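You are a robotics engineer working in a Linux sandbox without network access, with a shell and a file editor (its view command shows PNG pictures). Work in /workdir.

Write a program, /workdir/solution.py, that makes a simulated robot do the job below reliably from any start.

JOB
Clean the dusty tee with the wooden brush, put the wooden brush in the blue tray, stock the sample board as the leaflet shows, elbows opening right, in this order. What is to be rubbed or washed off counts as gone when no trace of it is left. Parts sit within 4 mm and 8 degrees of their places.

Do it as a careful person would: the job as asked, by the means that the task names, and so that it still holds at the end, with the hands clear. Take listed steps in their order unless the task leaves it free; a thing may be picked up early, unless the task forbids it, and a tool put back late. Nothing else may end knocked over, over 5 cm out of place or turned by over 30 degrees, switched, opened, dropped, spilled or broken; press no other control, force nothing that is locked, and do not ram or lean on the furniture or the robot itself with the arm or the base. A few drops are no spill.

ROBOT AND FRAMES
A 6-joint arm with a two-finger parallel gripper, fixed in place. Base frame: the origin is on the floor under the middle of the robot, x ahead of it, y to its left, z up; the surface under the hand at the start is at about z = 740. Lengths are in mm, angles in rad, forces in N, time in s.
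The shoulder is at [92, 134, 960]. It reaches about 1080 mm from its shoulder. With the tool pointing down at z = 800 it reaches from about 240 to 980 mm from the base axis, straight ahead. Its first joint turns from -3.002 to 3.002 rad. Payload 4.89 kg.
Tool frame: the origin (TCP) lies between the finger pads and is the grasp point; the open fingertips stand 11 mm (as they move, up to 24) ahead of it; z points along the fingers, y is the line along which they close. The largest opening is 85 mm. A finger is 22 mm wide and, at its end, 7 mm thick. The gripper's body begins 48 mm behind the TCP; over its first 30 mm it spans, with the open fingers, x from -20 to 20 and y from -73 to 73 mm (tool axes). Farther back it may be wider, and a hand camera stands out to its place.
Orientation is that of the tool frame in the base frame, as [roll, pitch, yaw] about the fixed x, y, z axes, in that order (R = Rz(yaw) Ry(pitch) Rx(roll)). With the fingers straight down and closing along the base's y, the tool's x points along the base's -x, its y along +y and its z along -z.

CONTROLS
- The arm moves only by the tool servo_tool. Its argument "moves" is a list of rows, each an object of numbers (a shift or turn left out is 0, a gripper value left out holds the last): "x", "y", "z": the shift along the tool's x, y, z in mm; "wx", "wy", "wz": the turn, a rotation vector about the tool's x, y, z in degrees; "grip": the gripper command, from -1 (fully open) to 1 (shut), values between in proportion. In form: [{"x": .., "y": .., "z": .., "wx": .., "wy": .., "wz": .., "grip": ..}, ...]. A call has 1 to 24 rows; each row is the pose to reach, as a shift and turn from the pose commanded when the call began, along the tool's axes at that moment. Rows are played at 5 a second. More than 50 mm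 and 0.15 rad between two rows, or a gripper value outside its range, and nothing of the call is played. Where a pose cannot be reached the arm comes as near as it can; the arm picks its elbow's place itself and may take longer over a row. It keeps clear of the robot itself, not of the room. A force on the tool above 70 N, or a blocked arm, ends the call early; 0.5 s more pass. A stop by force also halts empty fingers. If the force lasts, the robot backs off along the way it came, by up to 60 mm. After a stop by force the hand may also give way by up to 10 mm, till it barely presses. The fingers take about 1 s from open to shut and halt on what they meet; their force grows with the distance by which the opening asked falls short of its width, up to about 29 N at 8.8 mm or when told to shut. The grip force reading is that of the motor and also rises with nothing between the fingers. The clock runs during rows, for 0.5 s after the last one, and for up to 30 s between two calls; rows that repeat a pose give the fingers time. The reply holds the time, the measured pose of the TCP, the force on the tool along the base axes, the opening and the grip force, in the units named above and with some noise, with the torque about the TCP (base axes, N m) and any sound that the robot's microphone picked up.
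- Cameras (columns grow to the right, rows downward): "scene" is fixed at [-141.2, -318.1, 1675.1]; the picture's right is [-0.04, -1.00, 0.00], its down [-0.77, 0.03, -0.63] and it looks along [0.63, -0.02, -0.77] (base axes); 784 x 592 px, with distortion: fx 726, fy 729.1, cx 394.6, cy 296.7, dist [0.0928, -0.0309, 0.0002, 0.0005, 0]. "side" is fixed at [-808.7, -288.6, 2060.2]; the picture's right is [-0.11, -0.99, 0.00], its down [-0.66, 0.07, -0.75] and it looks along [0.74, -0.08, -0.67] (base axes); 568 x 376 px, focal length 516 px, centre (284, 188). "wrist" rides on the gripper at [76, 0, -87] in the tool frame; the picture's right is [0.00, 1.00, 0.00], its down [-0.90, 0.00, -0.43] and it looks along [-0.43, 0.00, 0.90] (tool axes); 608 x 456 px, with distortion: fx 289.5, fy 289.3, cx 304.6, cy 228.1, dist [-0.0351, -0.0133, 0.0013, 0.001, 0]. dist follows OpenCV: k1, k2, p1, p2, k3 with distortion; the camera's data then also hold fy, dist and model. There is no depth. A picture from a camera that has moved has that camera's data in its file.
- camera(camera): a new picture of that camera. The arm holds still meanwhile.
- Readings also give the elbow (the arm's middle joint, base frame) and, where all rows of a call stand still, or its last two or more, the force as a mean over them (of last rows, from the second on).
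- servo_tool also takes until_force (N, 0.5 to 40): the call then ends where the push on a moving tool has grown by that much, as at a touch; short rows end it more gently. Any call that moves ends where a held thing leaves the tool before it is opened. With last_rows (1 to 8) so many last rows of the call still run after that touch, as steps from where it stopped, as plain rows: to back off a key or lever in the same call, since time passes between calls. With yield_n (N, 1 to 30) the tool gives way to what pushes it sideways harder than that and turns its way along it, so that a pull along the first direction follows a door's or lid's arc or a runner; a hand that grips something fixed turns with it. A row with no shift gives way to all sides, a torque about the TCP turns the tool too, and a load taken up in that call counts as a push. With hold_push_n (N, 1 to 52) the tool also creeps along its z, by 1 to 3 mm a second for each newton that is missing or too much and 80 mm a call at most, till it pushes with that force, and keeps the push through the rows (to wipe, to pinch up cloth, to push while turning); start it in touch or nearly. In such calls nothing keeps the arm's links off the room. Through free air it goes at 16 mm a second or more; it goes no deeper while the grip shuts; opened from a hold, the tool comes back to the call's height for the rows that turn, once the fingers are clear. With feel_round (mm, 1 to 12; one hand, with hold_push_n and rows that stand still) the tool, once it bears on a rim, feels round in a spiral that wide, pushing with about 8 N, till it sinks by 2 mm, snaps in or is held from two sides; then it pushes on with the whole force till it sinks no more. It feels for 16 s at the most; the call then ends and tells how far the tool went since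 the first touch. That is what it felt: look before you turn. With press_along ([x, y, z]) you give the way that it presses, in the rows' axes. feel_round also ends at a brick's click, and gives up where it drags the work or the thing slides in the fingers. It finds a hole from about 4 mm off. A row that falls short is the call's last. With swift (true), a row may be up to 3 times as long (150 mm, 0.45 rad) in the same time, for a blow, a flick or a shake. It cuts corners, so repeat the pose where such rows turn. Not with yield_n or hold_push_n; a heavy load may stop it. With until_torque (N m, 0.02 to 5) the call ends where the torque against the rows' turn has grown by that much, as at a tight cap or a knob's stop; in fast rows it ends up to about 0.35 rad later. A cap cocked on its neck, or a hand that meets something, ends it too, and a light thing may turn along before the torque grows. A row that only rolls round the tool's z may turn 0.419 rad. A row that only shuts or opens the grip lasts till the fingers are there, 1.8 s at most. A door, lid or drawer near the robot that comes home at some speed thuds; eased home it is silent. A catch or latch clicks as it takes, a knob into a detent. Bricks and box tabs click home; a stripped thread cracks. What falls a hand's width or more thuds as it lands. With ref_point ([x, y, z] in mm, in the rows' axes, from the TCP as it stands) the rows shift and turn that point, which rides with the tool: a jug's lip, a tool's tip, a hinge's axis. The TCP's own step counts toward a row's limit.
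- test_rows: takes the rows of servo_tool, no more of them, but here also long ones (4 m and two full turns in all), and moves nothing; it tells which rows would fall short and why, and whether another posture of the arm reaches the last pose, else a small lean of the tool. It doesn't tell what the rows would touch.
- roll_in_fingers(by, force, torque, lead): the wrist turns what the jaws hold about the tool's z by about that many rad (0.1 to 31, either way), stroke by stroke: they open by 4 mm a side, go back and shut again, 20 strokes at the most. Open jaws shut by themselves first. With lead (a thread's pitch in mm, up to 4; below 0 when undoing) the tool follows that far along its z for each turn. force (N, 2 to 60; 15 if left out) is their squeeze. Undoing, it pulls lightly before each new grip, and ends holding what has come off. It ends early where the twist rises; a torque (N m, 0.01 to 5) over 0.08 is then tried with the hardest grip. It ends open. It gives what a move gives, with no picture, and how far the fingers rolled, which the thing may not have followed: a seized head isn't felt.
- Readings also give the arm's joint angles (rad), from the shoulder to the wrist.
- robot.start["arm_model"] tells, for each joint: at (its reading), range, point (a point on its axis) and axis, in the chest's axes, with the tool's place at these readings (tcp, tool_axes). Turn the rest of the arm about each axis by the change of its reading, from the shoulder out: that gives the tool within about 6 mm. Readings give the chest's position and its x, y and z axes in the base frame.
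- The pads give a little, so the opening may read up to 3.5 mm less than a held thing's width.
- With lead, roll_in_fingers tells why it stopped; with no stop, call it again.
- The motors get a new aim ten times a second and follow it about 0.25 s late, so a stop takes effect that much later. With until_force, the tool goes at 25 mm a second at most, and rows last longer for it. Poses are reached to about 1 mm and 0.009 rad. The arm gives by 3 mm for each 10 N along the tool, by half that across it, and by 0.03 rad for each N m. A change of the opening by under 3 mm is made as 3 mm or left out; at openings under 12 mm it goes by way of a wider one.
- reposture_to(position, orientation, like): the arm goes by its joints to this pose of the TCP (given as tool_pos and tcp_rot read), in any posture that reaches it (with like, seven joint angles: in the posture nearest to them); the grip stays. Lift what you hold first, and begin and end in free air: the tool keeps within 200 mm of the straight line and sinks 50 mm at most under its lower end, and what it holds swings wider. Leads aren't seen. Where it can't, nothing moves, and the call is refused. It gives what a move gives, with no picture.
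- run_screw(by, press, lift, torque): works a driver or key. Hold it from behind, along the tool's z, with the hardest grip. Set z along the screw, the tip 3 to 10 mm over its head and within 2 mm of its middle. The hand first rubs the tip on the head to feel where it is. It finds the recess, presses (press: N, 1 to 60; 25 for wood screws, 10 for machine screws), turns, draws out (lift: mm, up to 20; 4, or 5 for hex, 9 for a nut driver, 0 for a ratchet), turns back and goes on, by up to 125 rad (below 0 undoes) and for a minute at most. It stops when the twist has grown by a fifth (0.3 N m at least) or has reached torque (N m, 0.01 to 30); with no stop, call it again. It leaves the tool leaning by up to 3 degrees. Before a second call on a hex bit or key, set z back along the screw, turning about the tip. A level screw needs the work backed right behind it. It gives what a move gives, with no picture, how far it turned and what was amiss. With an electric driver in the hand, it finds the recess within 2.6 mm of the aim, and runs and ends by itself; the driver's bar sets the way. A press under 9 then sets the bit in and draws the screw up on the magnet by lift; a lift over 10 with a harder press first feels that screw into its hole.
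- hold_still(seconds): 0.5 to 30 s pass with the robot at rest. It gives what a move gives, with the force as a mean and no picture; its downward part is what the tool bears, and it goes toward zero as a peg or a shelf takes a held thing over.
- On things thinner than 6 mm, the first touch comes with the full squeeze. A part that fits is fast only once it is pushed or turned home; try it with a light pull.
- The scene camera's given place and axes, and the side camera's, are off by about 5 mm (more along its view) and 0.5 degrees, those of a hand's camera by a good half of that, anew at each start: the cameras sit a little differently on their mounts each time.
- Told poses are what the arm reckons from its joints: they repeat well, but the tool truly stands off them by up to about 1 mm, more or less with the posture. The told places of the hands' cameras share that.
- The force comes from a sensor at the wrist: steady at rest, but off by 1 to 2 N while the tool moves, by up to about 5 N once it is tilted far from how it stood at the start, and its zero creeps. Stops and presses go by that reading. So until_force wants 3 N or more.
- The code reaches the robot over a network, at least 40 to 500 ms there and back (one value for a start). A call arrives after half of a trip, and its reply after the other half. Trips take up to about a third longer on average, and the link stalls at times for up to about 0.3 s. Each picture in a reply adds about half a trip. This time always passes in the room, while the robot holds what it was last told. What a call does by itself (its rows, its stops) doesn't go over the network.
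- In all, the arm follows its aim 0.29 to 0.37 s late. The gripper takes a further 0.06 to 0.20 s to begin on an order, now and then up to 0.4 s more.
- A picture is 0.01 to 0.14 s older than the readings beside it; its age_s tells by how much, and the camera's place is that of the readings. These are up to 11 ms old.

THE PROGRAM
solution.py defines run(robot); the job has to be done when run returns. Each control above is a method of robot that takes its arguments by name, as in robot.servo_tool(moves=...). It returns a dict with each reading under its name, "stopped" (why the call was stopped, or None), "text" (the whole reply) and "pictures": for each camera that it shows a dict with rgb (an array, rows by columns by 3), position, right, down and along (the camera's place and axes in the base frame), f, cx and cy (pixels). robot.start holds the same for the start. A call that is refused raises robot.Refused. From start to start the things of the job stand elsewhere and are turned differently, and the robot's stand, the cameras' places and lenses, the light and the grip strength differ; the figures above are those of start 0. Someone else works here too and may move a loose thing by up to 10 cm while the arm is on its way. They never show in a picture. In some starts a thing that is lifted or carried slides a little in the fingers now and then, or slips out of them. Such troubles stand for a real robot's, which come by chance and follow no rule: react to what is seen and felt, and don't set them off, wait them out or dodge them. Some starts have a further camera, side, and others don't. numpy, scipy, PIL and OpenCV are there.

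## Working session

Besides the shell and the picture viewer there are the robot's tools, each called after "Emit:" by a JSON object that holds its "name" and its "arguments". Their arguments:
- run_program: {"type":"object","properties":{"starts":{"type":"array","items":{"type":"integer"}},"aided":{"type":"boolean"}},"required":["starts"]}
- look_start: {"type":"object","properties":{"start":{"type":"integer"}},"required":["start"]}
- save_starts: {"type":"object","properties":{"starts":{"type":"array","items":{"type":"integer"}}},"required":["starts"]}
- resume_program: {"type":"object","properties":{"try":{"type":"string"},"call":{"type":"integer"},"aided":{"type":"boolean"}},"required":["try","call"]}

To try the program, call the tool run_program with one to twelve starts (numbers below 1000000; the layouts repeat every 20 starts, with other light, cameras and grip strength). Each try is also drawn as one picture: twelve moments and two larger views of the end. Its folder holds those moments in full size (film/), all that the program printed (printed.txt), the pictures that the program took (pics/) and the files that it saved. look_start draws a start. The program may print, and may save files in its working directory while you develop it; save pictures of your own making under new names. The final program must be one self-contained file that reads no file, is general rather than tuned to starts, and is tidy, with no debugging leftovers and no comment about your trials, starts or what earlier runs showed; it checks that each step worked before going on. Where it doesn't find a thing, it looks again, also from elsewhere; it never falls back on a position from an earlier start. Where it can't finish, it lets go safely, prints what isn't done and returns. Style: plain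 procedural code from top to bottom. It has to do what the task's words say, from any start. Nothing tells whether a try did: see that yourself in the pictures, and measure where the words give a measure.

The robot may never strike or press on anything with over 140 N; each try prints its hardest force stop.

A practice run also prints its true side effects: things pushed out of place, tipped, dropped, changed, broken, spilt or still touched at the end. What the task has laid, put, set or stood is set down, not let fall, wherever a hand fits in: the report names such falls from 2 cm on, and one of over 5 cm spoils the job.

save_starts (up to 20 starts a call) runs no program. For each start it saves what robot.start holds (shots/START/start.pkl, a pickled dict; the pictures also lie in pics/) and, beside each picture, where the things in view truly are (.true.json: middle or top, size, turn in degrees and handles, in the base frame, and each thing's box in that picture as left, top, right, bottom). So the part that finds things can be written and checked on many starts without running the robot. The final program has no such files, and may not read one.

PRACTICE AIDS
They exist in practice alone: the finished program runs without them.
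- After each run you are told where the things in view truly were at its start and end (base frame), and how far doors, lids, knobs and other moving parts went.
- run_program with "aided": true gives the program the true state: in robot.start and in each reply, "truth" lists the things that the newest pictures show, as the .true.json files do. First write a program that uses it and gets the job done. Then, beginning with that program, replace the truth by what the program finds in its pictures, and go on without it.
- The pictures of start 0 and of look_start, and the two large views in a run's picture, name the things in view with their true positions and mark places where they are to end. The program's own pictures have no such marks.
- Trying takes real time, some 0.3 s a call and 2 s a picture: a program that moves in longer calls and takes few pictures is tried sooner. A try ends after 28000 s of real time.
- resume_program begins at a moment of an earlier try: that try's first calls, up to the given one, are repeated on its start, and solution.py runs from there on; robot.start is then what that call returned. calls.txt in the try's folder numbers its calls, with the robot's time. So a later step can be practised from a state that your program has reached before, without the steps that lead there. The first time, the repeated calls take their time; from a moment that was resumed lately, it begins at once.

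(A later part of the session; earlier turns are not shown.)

View /workdir/v/a.png

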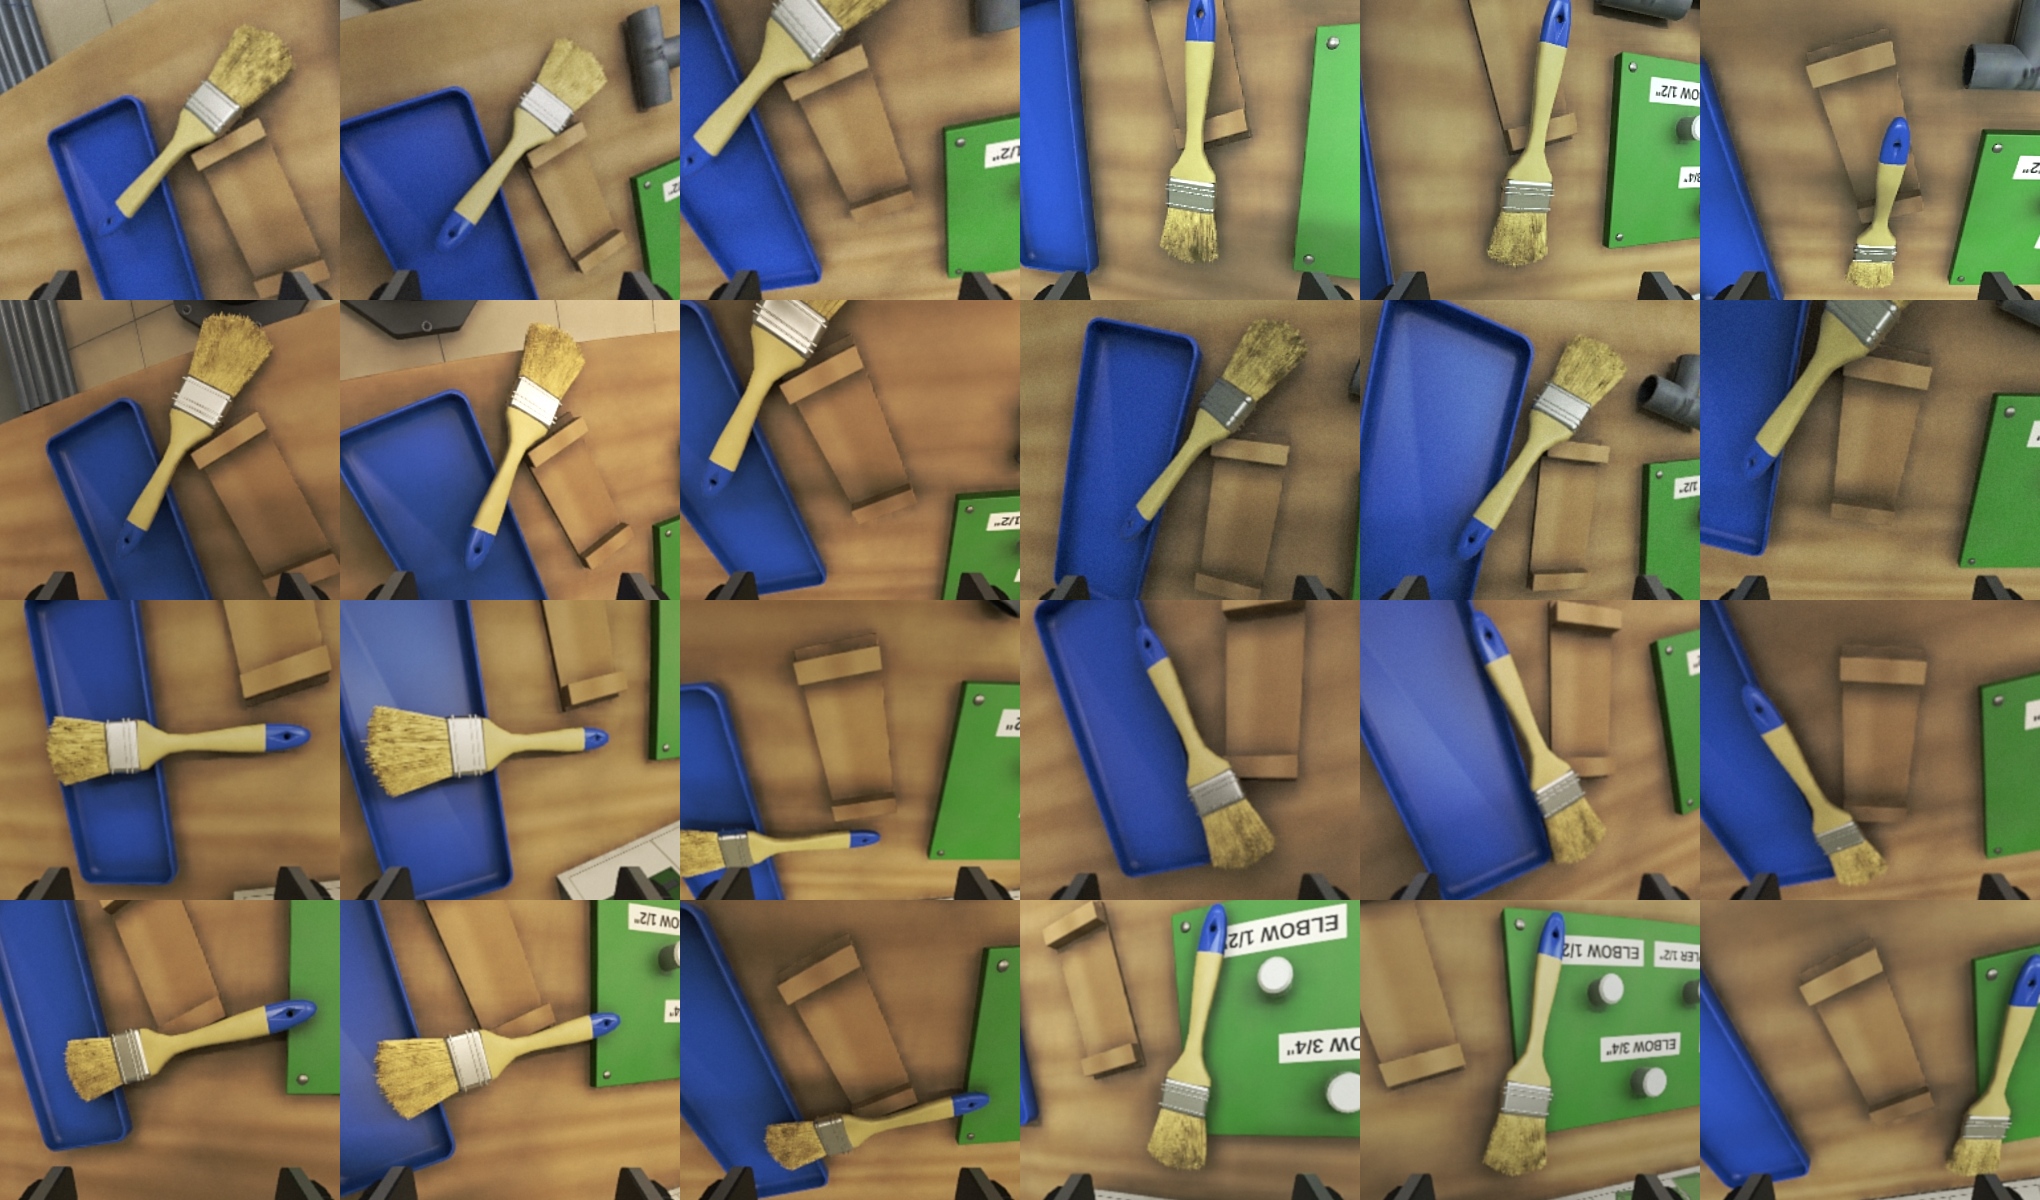

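```bash
cd /workdir && ls && cat src/a_core.py
```

```text
bore.py
collect.py
crops.py
exp1.py
expc.py
expv.py
geo.py
insp.py
lib0.py
lib1.py
montage.py
pics
rim.py
rimv.py
runs
shots
solution.py
src
start0
teeview.py
v
"""Cleans the dusty tee with the brush, puts the brush in the tray and stocks the sample board.

Lengths are in mm. A pose is a 4 x 4 matrix in the base frame.
"""
import cv2
import numpy as np
from scipy.ndimage import map_coordinates
from scipy.optimize import least_squares
from scipy.spatial.transform import Rotation

X, Y, UP = np.eye(3)
TABLE = 740.0
OPEN = 85.0

hand = {}   # the robot, its arm's measures and its latest readings
world = {}  # the pose of each thing that has been found, by name


class Trouble(Exception):
    """A step did not go as planned."""


# ---------------------------------------------------------------- geometry

def unit(v):
    return v / np.linalg.norm(v, axis=-1, keepdims=True)


def level(degrees):
    return np.array([np.cos(np.radians(degrees)), np.sin(np.radians(degrees)), 0.0])


def heading(v):
    return np.degrees(np.arctan2(v[1], v[0]))


def angle(a, b):
    return np.degrees(np.arccos(np.clip(unit(a) @ unit(b), -1, 1)))


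def pose(origin, z=UP, x=X):
    """The frame with this z axis whose x axis is nearest to x."""
    z = unit(np.asarray(z, float))
    x = unit(x - z * (x @ z))
    frame = np.eye(4)
    frame[:3] = np.c_[x, np.cross(z, x), z, origin]
    return frame


def motion(shift, turn):
    frame = np.eye(4)
    frame[:3] = np.c_[Rotation.from_rotvec(turn).as_matrix(), shift]
    return frame


def shifted(frame, shift):
    frame = frame.copy()
    frame[..., :3, 3] += shift
    return frame


def apply(frame, points):
    return points @ np.swapaxes(frame[..., :3, :3], -1, -2) + frame[..., None, :3, 3]


def turn_between(a, b):
    return Rotation.from_matrix(a[:3, :3].T @ b[:3, :3]).as_rotvec()


def apart(a, b):
    """Distance in mm and angle in degrees between two poses."""
    return np.linalg.norm(a[:3, 3] - b[:3, 3]), np.degrees(np.linalg.norm(turn_between(a, b)))


# ---------------------------------------------------------------- the arm's reach

def measure_arm(start):
    model = start["arm_model"]
    points = np.array(model["point"]) + start["chest position"]
    tcp = np.array(model["tcp"]) + start["chest position"]
    along, across = unit(np.array(model["tool_axes"][2])), unit(np.array(model["axis"][1]))
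    length = (tcp - points[5]) @ along
    wrist = tcp - along * length
    link = lambda a, b: np.linalg.norm(np.cross(a - b, across))
    hand.update(shoulder=np.r_[points[0][:2], points[1][2]], length=length, offset=(wrist - points[0]) @ across,
                knee=link(wrist, points[4]), reach=link(points[3], points[1]) + link(points[4], points[3]))


def wrist_axes(position, along):
    """For a tool's place and direction: the wrist's centre, the elbow's axis and the fifth joint's axis."""
    centre = position - along * hand["length"]
    out = centre - hand["shoulder"]
    radius = np.hypot(out[..., 0], out[..., 1])
    bearing = np.arctan2(out[..., 1], out[..., 0]) - np.arcsin(np.minimum(hand["offset"] / radius, 1))
    across = np.stack([-np.sin(bearing), np.cos(bearing), 0 * bearing], -1)
    return centre, across, unit(np.cross(across, along))


def roll_of(tool):
    fifth = wrist_axes(tool[..., :3, 3], tool[..., :3, 2])[2]
    return np.arctan2(-(fifth * tool[..., :3, 1]).sum(-1), (fifth * tool[..., :3, 0]).sum(-1))


def reachable(tool):
    centre, across, fifth = wrist_axes(tool[..., :3, 3], tool[..., :3, 2])
    forearm = centre + fifth * hand["knee"] - across * hand["offset"] - hand["shoulder"]
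    span = np.linalg.norm(forearm, axis=-1)
    ahead = (np.cross(across, UP) * forearm).sum(-1)
    return ((span < hand["reach"] - 12) & (span > 210) & (ahead > 80) & (np.abs(roll_of(tool)) < 2.9)
            & (np.abs((across * tool[..., :3, 2]).sum(-1)) < 0.92) & (tool[..., 2, 2] < -0.3))


def outward(point):
    return unit((point - hand["shoulder"]) * [1, 1, 0])


# ---------------------------------------------------------------- moving

def note(reply):
    hand["pose"] = motion(reply["tool_pos"], Rotation.from_euler("xyz", reply["tcp_rot"]).as_rotvec())
    hand["width"] = reply["grip_width"]
    return reply


def play(poses, **options):
    """Moves through the poses. Returns False if the robot stopped on the way."""
    for first in range(0, len(poses), 24):
        rows = []
        for goal in poses[first:first + 24]:
            shift = (goal[:3, 3] - hand["pose"][:3, 3]) @ hand["pose"][:3, :3]
            turn = np.degrees(turn_between(hand["pose"], goal))
            rows.append(dict(zip(("x", "y", "z", "wx", "wy", "wz"), np.r_[shift, turn].tolist())))
        if note(hand["robot"].servo_tool(moves=rows, **options))["stopped"]:
            return False
        if max(apart(hand["pose"], goal)) > 6:
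            raise Trouble("the arm fell short of a pose")
    return True


def straight(start, goal, step=40):
    turn = turn_between(start, goal)
    shift = goal[:3, 3] - start[:3, 3]
    count = int(max(1, np.ceil(np.linalg.norm(shift) / step), np.ceil(np.linalg.norm(turn) / 0.12)))
    return [shifted(start @ motion([0, 0, 0], turn * k / count), shift * k / count) for k in range(1, count + 1)]


def swing(start, goal):
    """Poses along the straight line between two poses that take the last joint the way it can go."""
    rolls = roll_of(start), roll_of(goal)
    count = len(straight(start, goal))
    while True:
        poses = []
        for share in np.arange(1, count + 1) / count:
            position = start[:3, 3] * (1 - share) + goal[:3, 3] * share
            along = unit(start[:3, 2] * (1 - share) + goal[:3, 2] * share)
            roll = rolls[0] * (1 - share) + rolls[1] * share
            poses.append(pose(position, along, wrist_axes(position, along)[2]) @ motion([0, 0, 0], UP * roll))
        if max(apart(a, b)[1] for a, b in zip([start] + poses, poses)) < 7.2:
            return poses
        count = int(count * 1.2) + 1


def move(*goals, step=40):
    poses = []
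    for goal in goals:
        poses += straight(poses[-1] if poses else hand["pose"], goal, step)
    if not play(poses):
        raise Trouble("a move was stopped")


def feel(goal, step, force):
    """Moves until something is touched. Returns how much of the way is left."""
    play(straight(hand["pose"], goal, step), until_force=force)
    return apart(hand["pose"], goal)[0]


def jaws(width):
    note(hand["robot"].servo_tool(moves=[{"grip": float(1 - 2 * min(width, OPEN) / OPEN)}]))
    return hand["width"]
```

```bash
cd /workdir && cat collect.py geo.py montage.py crops.py && ls runs/039_start0 runs/039_start0/pics | head -80 && cat runs/039_start0/seen.json | head -60
```

```text
SEEN = {}
def eye_pose(target, eye, side):
    ray = unit(target - eye)
    tool = pose([0, 0, 0], ray, side) @ motion([0, 0, 0], Y * np.radians(10))
    return shifted(tool, eye - tool[:3, :3] @ np.array([76., 0, -87]))
def go(T):
    assert reachable(T)
    play(swing(hand['pose'], T))
def shot(target, off, side=None):
    out = outward(target); side = -out if side is None else side
    for k in range(40):
        T = eye_pose(target, target + off - out * 10 * k, side)
        if reachable(T): break
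    else: print('no reach', target, off); return
    go(T); hand['last'] = hand['robot'].camera(camera='wrist'); SEEN.update({t['name']: t for t in hand['last']['truth']})
def run(robot):
    hand['robot'] = robot; note(robot.start); measure_arm(robot.start)
    p = robot.start['pictures']['scene']; c = p['rgb'].astype(float)
    m = ((c[..., 1] > 1.3 * c[..., 0]) & (c[..., 1] > 1.4 * c[..., 2]) & (c[..., 1] > 50)).astype(np.uint8)
    n, lab, st, cen = cv2.connectedComponentsWithStats(m); k = 1 + st[1:, 4].argmax()
    u, v = cen[k]; d = np.array(p['along']) + np.array(p['right']) * (u - p['cx']) / p['f'] + np.array(p['down']) * (v - p['cy']) / p['f']
    B = np.array(p['position']) + d * (752 - p['position'][2]) / d[2]
    right, back = level(-135), level(-45); print('board', B.round())
    th = {t['name']: t for t in robot.start['truth']}
    for u, v in ((-330, -20), (-330, -190), (-100, -200), (120, -200), (330, -170), (330, -20)):
        shot(B + right * u + back * v, UP * 380 - back * 20)
    for off, side in ((-back * 30, -back), (right * 110 - back * 40, right), (-right * 110 - back * 40, -right), (-back * 130, -back)):
        shot(B - back * 10, UP * 230 + off, side)
    for name in ('large sample tee', 'large sample elbow', 'wooden brush'):
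        t = np.array(th[name]['centre']); out = outward(t); s = np.cross(UP, out)
        for off in (s * 75, -out * 90, -s * 75): shot(t, UP * 215 + off)
    th.update(SEEN)
    if 'brush rest' in th:
        t = np.array(th['brush rest']['centre']); out = outward(t); s = np.cross(UP, out)
        for off in (s * 75, -out * 90, -s * 75): shot(t, UP * 215 + off)
    import json; json.dump(SEEN, open('seen.json', 'w'))
import numpy as np, cv2, json, pickle
from scipy.spatial.transform import Rotation as Rot
def cam_mats(p):
    K=np.array([[p['f'],0,p['cx']],[0,p.get('fy',p['f']),p['cy']],[0,0,1.]])
    D=np.array(p.get('dist',np.zeros(5)),float)
    R=np.array([p['right'],p['down'],p['along']],float)
    return K,D,R,np.array(p['position'],float)
def project(p,X):
    K,D,R,C=cam_mats(p); X=np.asarray(X,float).reshape(-1,3)
    Y=(X-C)@R.T
    x=Y[:,0]/Y[:,2]; y=Y[:,1]/Y[:,2]; r2=x*x+y*y
    g=1+D[0]*r2+D[1]*r2*r2+D[4]*r2**3
    xd=x*g+2*D[2]*x*y+D[3]*(r2+2*x*x); yd=y*g+D[2]*(r2+2*y*y)+2*D[3]*x*y
    return np.c_[K[0,0]*xd+K[0,2],K[1,1]*yd+K[1,2]]
def rays(p,uv):
    K,D,R,C=cam_mats(p)
    n=cv2.undistortPoints(np.asarray(uv,float).reshape(-1,1,2),K,D).reshape(-1,2)
    d=np.c_[n,np.ones(len(n))]@R
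    return d/np.linalg.norm(d,axis=1)[:,None]
def on_plane(p,uv,z):
    d=rays(p,uv); C=np.array(p['position'],float)
    return C+d*((z-C[2])/d[:,2])[:,None]
def load(path):
    p=json.load(open(path.replace('.png','.json'))); p['rgb']=cv2.imread(path)[:,:,::-1].copy(); return p
def start(s): return pickle.load(open(f'/workdir/shots/{s}/start.pkl','rb'))
def ortho(p,origin,ex,ey,w,h,s):
    """picture on the plane through origin; w,h in mm; s px/mm; centre=origin; columns along ex, rows along ey"""
    u=(np.arange(int(w*s))+.5)/s-w/2; v=(np.arange(int(h*s))+.5)/s-h/2
    U,V=np.meshgrid(u,v)
    X=np.asarray(origin,float)+U[...,None]*np.asarray(ex,float)+V[...,None]*np.asarray(ey,float)
    uv=project(p,X).reshape(len(v),len(u),2).astype(np.float32)
    return cv2.remap(p['rgb'],uv[...,0],uv[...,1],cv2.INTER_CUBIC)[:,:,::-1].copy()
def grid(im,w,h,s,step=10):
    for x in np.arange(-(w//2//step)*step,w/2,step):
        c=int((x+w/2)*s); cv2.line(im,(c,0),(c,12 if x%50 else 30),(0,0,255),1)
        if x%50==0: cv2.putText(im,str(int(x)),(c+2,28),0,0.45,(0,0,255))
        for y in np.arange(-(h//2//step)*step,h/2,step): cv2.circle(im,(c,int((y+h/2)*s)),1,(0,0,255),-1)
    for y in np.arange(-(h//2//step)*step,h/2,step):
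        if y%50==0: cv2.putText(im,str(int(y)),(2,int((y+h/2)*s)),0,0.45,(0,0,255))
    return im
def tri(ps,uvs):
    A=np.zeros((3,3));b=np.zeros(3)
    for p,uv in zip(ps,uvs):
        d=rays(p,[uv])[0]; M=np.eye(3)-np.outer(d,d); A+=M; b+=M@np.array(p['position'])
    return np.linalg.solve(A,b)
import sys, cv2, numpy as np
def montage(files, out, cols=2, scale=1.0):
    ims=[cv2.imread(f) if isinstance(f,str) else f for f in files]
    h=max(i.shape[0] for i in ims); w=max(i.shape[1] for i in ims)
    rows=(len(ims)+cols-1)//cols
    M=np.zeros((rows*h,cols*w,3),np.uint8)
    for k,i in enumerate(ims):
        M[(k//cols)*h:(k//cols)*h+i.shape[0],(k%cols)*w:(k%cols)*w+i.shape[1]]=i
    if scale!=1: M=cv2.resize(M,None,fx=scale,fy=scale,interpolation=cv2.INTER_AREA if scale<1 else cv2.INTER_CUBIC)
    cv2.imwrite(out,M)
if __name__=='__main__':
    montage(sys.argv[4:],sys.argv[1],int(sys.argv[2]),float(sys.argv[3]))
from geo import *
from montage import montage
import glob,sys
def crops(files,X,half=60,s=4,cols=4,gain=1.4,out='v/a.png',flip=False):
    ims=[]
    for g in files:
        p=load(g); u,v=project(p,X)[0].astype(int)
        im=cv2.copyMakeBorder(p['rgb'][:,:,::-1],300,300,300,300,0)[max(0,v+300-half):v+300+half,max(0,u+300-half):u+300+half]
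        if flip: im=im[::-1,::-1]
        ims.append(cv2.resize((255*np.clip(im/255*gain,0,1)**0.9).astype(np.uint8),None,fx=s,fy=s,interpolation=cv2.INTER_CUBIC))
    montage(ims,out,cols)
def last(k=-1): return sorted(glob.glob(sorted(glob.glob('runs/*'))[k]+'/pics/*wrist.png'),key=lambda f:int(f.split('/')[-1].split('_')[0]))
runs/039_start0:
calls.txt
film
film.png
pics
printed.txt
seen.json
solution.py

runs/039_start0/pics:
000_scene.json
000_scene.png
000_side.json
000_side.png
000_wrist.json
000_wrist.png
002_wrist.json
002_wrist.png
004_wrist.json
004_wrist.png
007_wrist.json
007_wrist.png
009_wrist.json
009_wrist.png
012_wrist.json
012_wrist.png
014_wrist.json
014_wrist.png
017_wrist.json
017_wrist.png
019_wrist.json
019_wrist.png
023_wrist.json
023_wrist.png
026_wrist.json
026_wrist.png
028_wrist.json
028_wrist.png
031_wrist.json
031_wrist.png
033_wrist.json
033_wrist.png
035_wrist.json
035_wrist.png
038_wrist.json
038_wrist.png
040_wrist.json
040_wrist.png
043_wrist.json
043_wrist.png
045_wrist.json
045_wrist.png
047_wrist.json
047_wrist.png
050_wrist.json
050_wrist.png
052_wrist.json
052_wrist.png
055_wrist.json
055_wrist.png
{"wooden brush": {"name": "wooden brush", "centre": [316.0, -511.0, 763.0], "size": [198.0, 52.0, 13.0], "yaw": 75.0, "tilt": 21, "foot_top_z": [735.0, 791.0]}, "dusty tee": {"name": "dusty tee", "centre": [406.0, -375.0, 753.0], "size": [78.0, 53.0, 27.0], "yaw": -44.0, "tilt": 0, "foot_top_z": [740.0, 767.0]}, "sample tray": {"name": "sample tray", "top": [320.0, -615.0, 744.0], "size": [94.0, 254.0], "yaw": -135.0}, "large sample tee": {"name": "large sample tee", "centre": [742.0, -177.0, 756.0], "size": [92.0, 63.0, 32.0], "yaw": 33.0, "tilt": 0, "foot_top_z": [740.0, 772.0]}, "large sample elbow": {"name": "large sample elbow", "centre":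 [506.0, -296.0, 756.0], "size": [63.0, 63.0, 32.0], "yaw": -30.0, "tilt": 0, "foot_top_z": [740.0, 772.0]}, "small sample coupler": {"name": "small sample coupler", "centre": [558.0, -220.0, 753.0], "size": [51.0, 27.0, 27.0], "yaw": -12.0, "tilt": 10, "foot_top_z": [738.0, 769.0]}, "small sample elbow": {"name": "small sample elbow", "centre": [648.0, -142.0, 753.0], "size": [53.0, 53.0, 27.0], "yaw": -45.0, "tilt": 0, "foot_top_z": [740.0, 767.0]}, "sample board leaflet": {"name": "sample board leaflet", "centre": [896.0, -541.0, 873.0], "size": [420.0, 193.0, 265.0], "yaw": -136.0, "tilt": 0, "foot_top_z": [740.0, 1005.0]}, "brush rest": {"name": "brush rest", "centre": [395.0, -525.0, 750.0], "size": [140.0, 56.0, 19.0], "yaw": -35.0, "tilt": 0, "foot_top_z": [740.0, 759.0]}, "blue tray": {"name": "blue tray", "centre": [320.0, -615.0, 750.0], "size": [100.0, 260.0, 20.0], "yaw": -135.0, "tilt": 0, "foot_top_z": [740.0, 760.0]}, "small enamel tin": {"name": "small enamel tin", "centre": [543.0, -996.0, 776.0], "size": [74.0, 74.0, 72.0], "yaw": -135.0, "tilt": 0, "foot_top_z": [740.0, 812.0]}, "notebook": {"name": "notebook", "centre": [1187.0, -267.0, 746.0], "size": [155.0, 210.0, 13.0], "yaw": -143.0, "tilt": 0, "foot_top_z": [740.0, 753.0]}}
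```

```bash
cd /workdir && cat lib1.py expc.py && cat runs/037_start0/solution.py | tail -40
```

```text
import numpy as np, cv2, time
from scipy.spatial.transform import Rotation as Rot
UP=np.array([0,0,1.]); CAM=np.array([76.,0,-87]); 
S={}
def unit(v): v=np.asarray(v,float); return v/np.linalg.norm(v)
def rv(v): return Rot.from_rotvec(v).as_matrix()
def logm(R): return Rot.from_matrix(R).as_rotvec()
def hz(deg): a=np.radians(deg); return np.array([np.cos(a),np.sin(a),0])
def frame(z,x):
    z=unit(z); x=np.asarray(x,float); x=unit(x-z*(x@z)); return np.c_[x,np.cross(z,x),z]
def note(r):
    S['r']=r; S['p']=np.array(r['tool_pos'],float); S['R']=Rot.from_euler('xyz',r['tcp_rot']).as_matrix()
    S['q']=np.array(r['joint angles'],float)[[0,1,3,4,5,6]]; S['F']=np.array(r['ft_force'],float); S['w']=r['grip_width']
    return r
def init(robot):
    S['robot']=robot; note(robot.start)
    m=robot.start.get('arm_model') or MODEL; k=[0,1,3,4,5,6]; c=np.array(robot.start['chest position'])
    S['arm']=dict(at=np.array(m['at'])[k],lim=np.array(m['range'])[k],pt=np.array(m['point'])[k]+c,ax=np.array([unit(m['axis'][i]) for i in k]),p=np.array(m['tcp'])+c,R=Rot.from_matrix(np.array(m['tool_axes']).T).as_matrix())
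MODEL={'at': [-0.23457, 0.14888, 0.0, 1.47323, 1.62141, 1.57149, -0.23544], 'range': [[-2.96706, 2.96706], [-1.65806, 1.95477], [0.0, 0.0], [0.03491, 2.86234], [-1.15192, 4.76475], [-2.96706, 2.96706], [-3.05433, 3.05433]], 'point': [[60.0, 0.0, 0.0], [92.1, 134.2, 0.0], [92.1, 134.2, 0.0], [122.9, -7.8, 420.3], [503.7, -98.8, 400.2], [533.2, 24.7, 400.2], [630.4, 1.4, 300.1]], 'axis': [[0.0, 0.0, 1.0], [0.2323, 0.9726, 0.0], [0.0, 0.0, 0.0], [0.2323, 0.9726, 0.0], [-0.2323, -0.9726, 0.0], [-0.9726, 0.2323, 0.0007], [-0.0008, -0.0005, -1.0]], 'tcp': [630.3, 1.4, 158.1], 'tool_axes': [[-1.0, -0.0009, 0.0008], [-0.0009, 1.0, -0.0005], [-0.0008, -0.0005, -1.0]]}
def fk(q):
    a=S['arm']; R=np.eye(3); t=np.zeros(3); pts=[]; axs=[]
    for i in range(6):
        pts.append(R@a['pt'][i]+t); axs.append(R@a['ax'][i])
        Q=cv2.Rodrigues(a['ax'][i]*(q[i]-a['at'][i]))[0]
        t=t+R@(a['pt'][i]-Q@a['pt'][i]); R=R@Q
    return R@a['p']+t,R@a['R'],np.array(pts),np.array(axs)
def ik(p,R,q):
    q=np.array(q,float)
    for _ in range(60):
        p0,R0,pts,axs=fk(q)
        e=np.r_[(p-p0)/300,logm(R@R0.T)]
        if np.linalg.norm(e)<1e-4: return q
        J=np.r_[np.cross(axs,p0-pts).T/300,axs.T]
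        d=np.linalg.solve(J.T@J+1e-4*np.eye(6),J.T@e)
        q+=d*min(1,0.4/np.abs(d).max())
    return None
def solve(p,R):
    q=np.array([np.arctan2(p[1],p[0]-60)-0.2,0.5,1.6,1.7,1.57,0]); p0,R0,_,_=fk(q)
    q[5]=np.arctan2(R0[:,1]@R[:,0],R0[:,0]@R[:,0])
    q=ik(p,R,q)
    if q is not None: q[5]=(q[5]+np.pi)%(2*np.pi)-np.pi
    return q
def row(p,R,grip=None):
    r=dict(zip(['x','y','z','wx','wy','wz'],[float(v) for v in np.r_[S['R'].T@(p-S['p']),np.degrees(logm(S['R'].T@R))]]))
    if grip is not None: r['grip']=float(grip)
    return r
def play(poses,grip=None,**kw):
    for i in range(0,len(poses),22):
        r=note(S['robot'].servo_tool(moves=[row(p,R,grip) for p,R in poses[i:i+22]],**kw))
        if r['stopped']: break
    return r
def between(p0,R0,p,R,step=42,turn=0.125):
    w=logm(R0.T@R); n=int(max(1,np.ceil(np.linalg.norm(p-p0)/step),np.ceil(np.linalg.norm(w)/turn)))
    return [(p0+(p-p0)*i/n,R0@rv(w*i/n)) for i in range(1,n+1)]
def line(p,R=None,step=42,turn=0.125,grip=None,**kw):
    R=S['R'] if R is None else R
    return play(between(S['p'],S['R'],np.asarray(p,float),R,step,turn),grip,**kw)
def path(pts,step=42,turn=0.125,**kw):
    P=[]; p0,R0=S['p'],S['R']
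    for p,R in pts: P+=between(p0,R0,np.asarray(p,float),R,step,turn); p0,R0=np.asarray(p,float),R
    return play(P,**kw)
def swing(p,R,grip=None):
    p=np.asarray(p,float); q=solve(p,R); q0=S['q']
    assert q is not None and np.all(q>S['arm']['lim'][:,0]) and np.all(q<S['arm']['lim'][:,1]),q
    n=int(max(1,np.linalg.norm(p-S['p'])/42))
    while True:
        P=[(S['p']+(p-S['p'])*i/n,fk(q0+(q-q0)*i/n)[1]) for i in range(1,n)]+[(p,R)]
        Q=[(S['p'],S['R'])]+P
        if all(np.linalg.norm(logm(a[1].T@b[1]))<0.125 and np.linalg.norm(a[0]-b[0])<43 for a,b in zip(Q,P)): break
        n+=1
    return play(P,grip)
def jaws(width):
    g=1 if width<=0 else 1-2*width/85
    return note(S['robot'].servo_tool(moves=[{'grip':g}]))
def look_pose(target,dirn,dist,up):
    R=frame(dirn,up)@rv([0,np.arctan2(0.4285,0.9035),0])
    return np.asarray(target,float)-unit(dirn)*dist-R@CAM,R
def snap(cam='wrist'):
    r=S['robot'].camera(camera=cam); S['truth']=r.get('truth'); return r['pictures'][cam]
def truth(name):
    for t in S['truth'] or []:
        if t['name']==name: return t
def say(tag=''):
    r=S['r']; print(tag,'t',r['t'],'p',r['tool_pos'],'F',r['ft_force'],'w',r['grip_width'],(r['stopped'] or '')[:70])
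def say2(tag=''):
    r=S['r']; print(tag,'t',r['t'],'p',r['tool_pos'],'F',r['ft_force'],'M',r['moment'],'w',r['grip_width'],r['finger_force'],'stop',r['stopped'],{k:v for k,v in r.items() if k not in ('t','tool_pos','tcp_rot','ft_force','moment','grip_width','finger_force','stopped','text','joint angles','elbow','chest position','chest axes','truth','pictures')})
TIP=np.array([46.7,0,58.5]); UT=unit([1,0,1]); BT=frame(UT,[1,0,-1])
def bR(u,n): return frame(u,n)@BT.T
def bp(t,u,n):
    R=bR(u,n); return np.asarray(t,float)-R@TIP,R
RC=np.array([[0,1,0],[-0.9035,0,-0.4285],[-0.4285,0,0.9035]])
def view_pose(t,d,dist,up,xn=0.42,yn=-0.25):
    r=RC.T@unit([xn,yn,1]); R=frame(d,up)@frame(r,[1,0,0]).T
    return np.asarray(t,float)-unit(d)*dist-R@CAM,R
def repo(p,R): return note(S['robot'].reposture_to(position=[float(x) for x in p],orientation=[float(x) for x in Rot.from_matrix(R).as_euler('xyz')]))
def show(n=6):
    X=np.array([75,-400,1440.]); z=unit([-0.62,-0.62,-0.42])
    line(S['p']+UP*max(0,950-S['p'][2]))
    R=frame(z,[1,-1,0]); swing(np.array([300,-400,1250.]),R); swing(X-z*20,R)
    q6=S['q'][5]; R=S['R']
    for k in range(n):
        swing(X-z*20,R@rv([0,0,(k-(n-1)/2)*2*np.pi/n-q6])); snap('scene')
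def park(c=(395,-525,764.5),u=hz(-35)):
    line(S['p']+UP*max(0,900-S['p'][2]))
    c=np.array(c,float); p,R=bp(c+u*99,u,UP); swing(p+UP*100,R); line(p+UP*12); line(p-UP*3,step=4,until_force=3); say('park'); jaws(60); line(S['p']+UP*130)
def inspect(top,y):
    R=frame(-UP,np.cross(y,-UP))
    if abs(solve(top,R)[5])>1.6: R=R@rv([0,0,np.pi])
    swing(top+UP*70,R); jaws(50); line(top+UP*7); jaws(0); line(S['p']+UP*30,step=10); show(8)
def socket(m,a,cycles):
    def P(depth,lean,off):
        L=np.radians(lean); return bp(m-a*depth-UP*off,-a*np.cos(L)-UP*np.sin(L),UP)
    p,R=P(-12,20,1); line(S['p']+UP*max(0,900-S['p'][2])); swing(p+UP*90,R); line(p); snap(); say('before')
    line(*P(18,20,1),step=5,until_force=5); say('in'); snap()
    if S['r']['stopped']: 
        line(*P(-12,20,1)); line(*P(-8,20,3)); line(*P(18,20,3),step=5,until_force=5); say('in2'); snap()
    line(*P(14,10,7),step=4,turn=0.06); say('lean'); snap()
    play([P(d,10,7) for k in range(cycles) for d in (6,13.5,21,13.5)]); say('pumped'); snap()
    line(*P(-15,10,3)); snap()
def take_brush(c=(394.3,-525,764.5),u=hz(145)):
    c=np.array(c,float); p,R=bp(c+u*99,u,UP); line(S['p']+UP*max(0,900-S['p'][2])); swing(p+UP*100,R); jaws(60); line(p+UP*25); line(p,step=8,until_force=4); say('at brush'); jaws(0); say('held'); line(S['p']+UP*130)
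def side(J,t,n,beta=12,delta=6,hi=2,lo=-24,off=0,k=1):
    b=np.radians(beta); u=-UP*np.cos(b)+t*np.sin(b); nn=k*(UP*np.sin(b)+t*np.cos(b)); w=np.cross(UP,t)*off
    def P(h,d): return bp(J+w+UP*h+t*(-13.5-5+d),u,nn)
    p,R=P(lo,-12); line(S['p']+UP*max(0,930-S['p'][2])); swing(p+UP*90,R); line(p); say('beside'); line(*P(lo,delta),step=5); say('on'); snap()
    play([P(h,delta) for k in range(n) for h in ((hi+lo)/2,hi,(hi+lo)/2,lo)]); say('stroked'); snap(); line(*P(lo,-12)); line(S['p']+UP*90)
def socket(m,a,cycles):
    def P(depth,lean,off):
        L=np.radians(lean); return bp(m-a*depth-UP*off,-a*np.cos(L)-UP*np.sin(L),UP)
    p,R=P(-12,20,1); line(S['p']+UP*max(0,920-S['p'][2])); swing(p+UP*110,R); line(p); snap(); say('before')
    line(*P(18,20,1),step=5,until_force=5); say('in'); snap()
    line(*P(14,10,7),step=4,turn=0.06); say('lean'); snap()
    play([P(d,10,7) for k in range(cycles) for d in (6,13.5,21,13.5)]); say('pumped'); snap()
    line(*P(-15,10,3)); snap()
    def P(depth,lean,off):
        L=np.radians(lean); return bp(m-a*depth-UP*off,-a*np.cos(L)-UP*np.sin(L),UP)
    p,R=P(-12,20,1); line(S['p']+UP*max(0,900-S['p'][2])); swing(p+UP*90,R); line(p); snap(); say('before')
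    line(*P(18,20,1),step=5,until_force=5); say('in'); snap()
    if S['r']['stopped']: 
        line(*P(-12,20,1)); line(*P(-8,20,3)); line(*P(18,20,3),step=5,until_force=5); say('in2'); snap()
    line(*P(14,10,7),step=4,turn=0.06); say('lean'); snap()
    play([P(d,10,7) for k in range(cycles) for d in (6,13.5,21,13.5)]); say('pumped'); snap()
    line(*P(-15,10,3)); snap()
def take_brush(c=(394.3,-525,764.5),u=hz(145)):
    c=np.array(c,float); p,R=bp(c+u*99,u,UP); line(S['p']+UP*max(0,900-S['p'][2])); swing(p+UP*100,R); jaws(60); line(p+UP*25); line(p,step=8,until_force=4); say('at brush'); jaws(0); say('held'); line(S['p']+UP*130)
def side(J,t,n,beta=12,delta=6,hi=2,lo=-24,off=0,k=1):
    b=np.radians(beta); u=-UP*np.cos(b)+t*np.sin(b); nn=k*(UP*np.sin(b)+t*np.cos(b)); w=np.cross(UP,t)*off
    def P(h,d): return bp(J+w+UP*h+t*(-13.5-5+d),u,nn)
    p,R=P(lo,-12); line(S['p']+UP*max(0,930-S['p'][2])); swing(p+UP*90,R); line(p); say('beside'); line(*P(lo,delta),step=5); say('on'); snap()
    play([P(h,delta) for k in range(n) for h in ((hi+lo)/2,hi,(hi+lo)/2,lo)]); say('stroked'); snap(); line(*P(lo,-12)); line(S['p']+UP*90)
def socket(m,a,cycles):
    def P(depth,lean,off):
        L=np.radians(lean); return bp(m-a*depth-UP*off,-a*np.cos(L)-UP*np.sin(L),UP)
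    p,R=P(-12,20,1); line(S['p']+UP*max(0,920-S['p'][2])); swing(p+UP*110,R); line(p); snap(); say('before')
    line(*P(18,20,1),step=5,until_force=5); say('in'); snap()
    line(*P(14,10,7),step=4,turn=0.06); say('lean'); snap()
    play([P(d,10,7) for k in range(cycles) for d in (6,13.5,21,13.5)]); say('pumped'); snap()
    line(*P(-15,10,3)); snap()
def run(robot):
    init(robot); c=np.array([608.8,-395.5,791])
    for a,cyc in ((hz(225),7),(hz(45),12)):
        m=c+a*39+np.cross(UP,a)*4.5
        def P(depth,lean,off):
            L=np.radians(lean); return bp(m-a*depth-UP*off,-a*np.cos(L)-UP*np.sin(L),UP)
        p,R=P(-8,30,1); line(S['p']+UP*max(0,930-S['p'][2])); swing(p+UP*110,R); line(p)
        r=line(*P(12,30,1),step=1.6,until_force=3); s1=r['stopped']; say('in')
        line(*P(10,30,15),step=4); say('down'); snap()
        p0=S['p'].copy(); r=line(*P(26,30,15),step=1.6,until_force=3); top=10+(p0-S['p'])@a; print('bottom',top,r['stopped']); top=min(top-2,24)
        r=play([P(d,30,15) for k in range(cyc) for d in (top-16,top)],until_force=6); say('pump '+str(s1)[:20]); snap()
        path([P(8,30,1),P(-14,30,1)])
    park(u=hz(145))
    snap('scene'); t=truth('dusty tee'); a=hz(t['yaw']); R=frame(-UP,a)
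    if abs(solve(c,R)[5])>1.6: R=R@rv([0,0,np.pi])
    swing(c+UP*90,R); jaws(55); line(c+UP*20); jaws(0); say('mid'); line(S['p']+UP*30,step=10); show(12)
```

```bash
cd /workdir && python montage.py v/a.png 3 0.85 $(for s in 0 1 2 3 4 5; do echo shots/$s/pics/000_scene.png; done)
```

```text
(no output)
```

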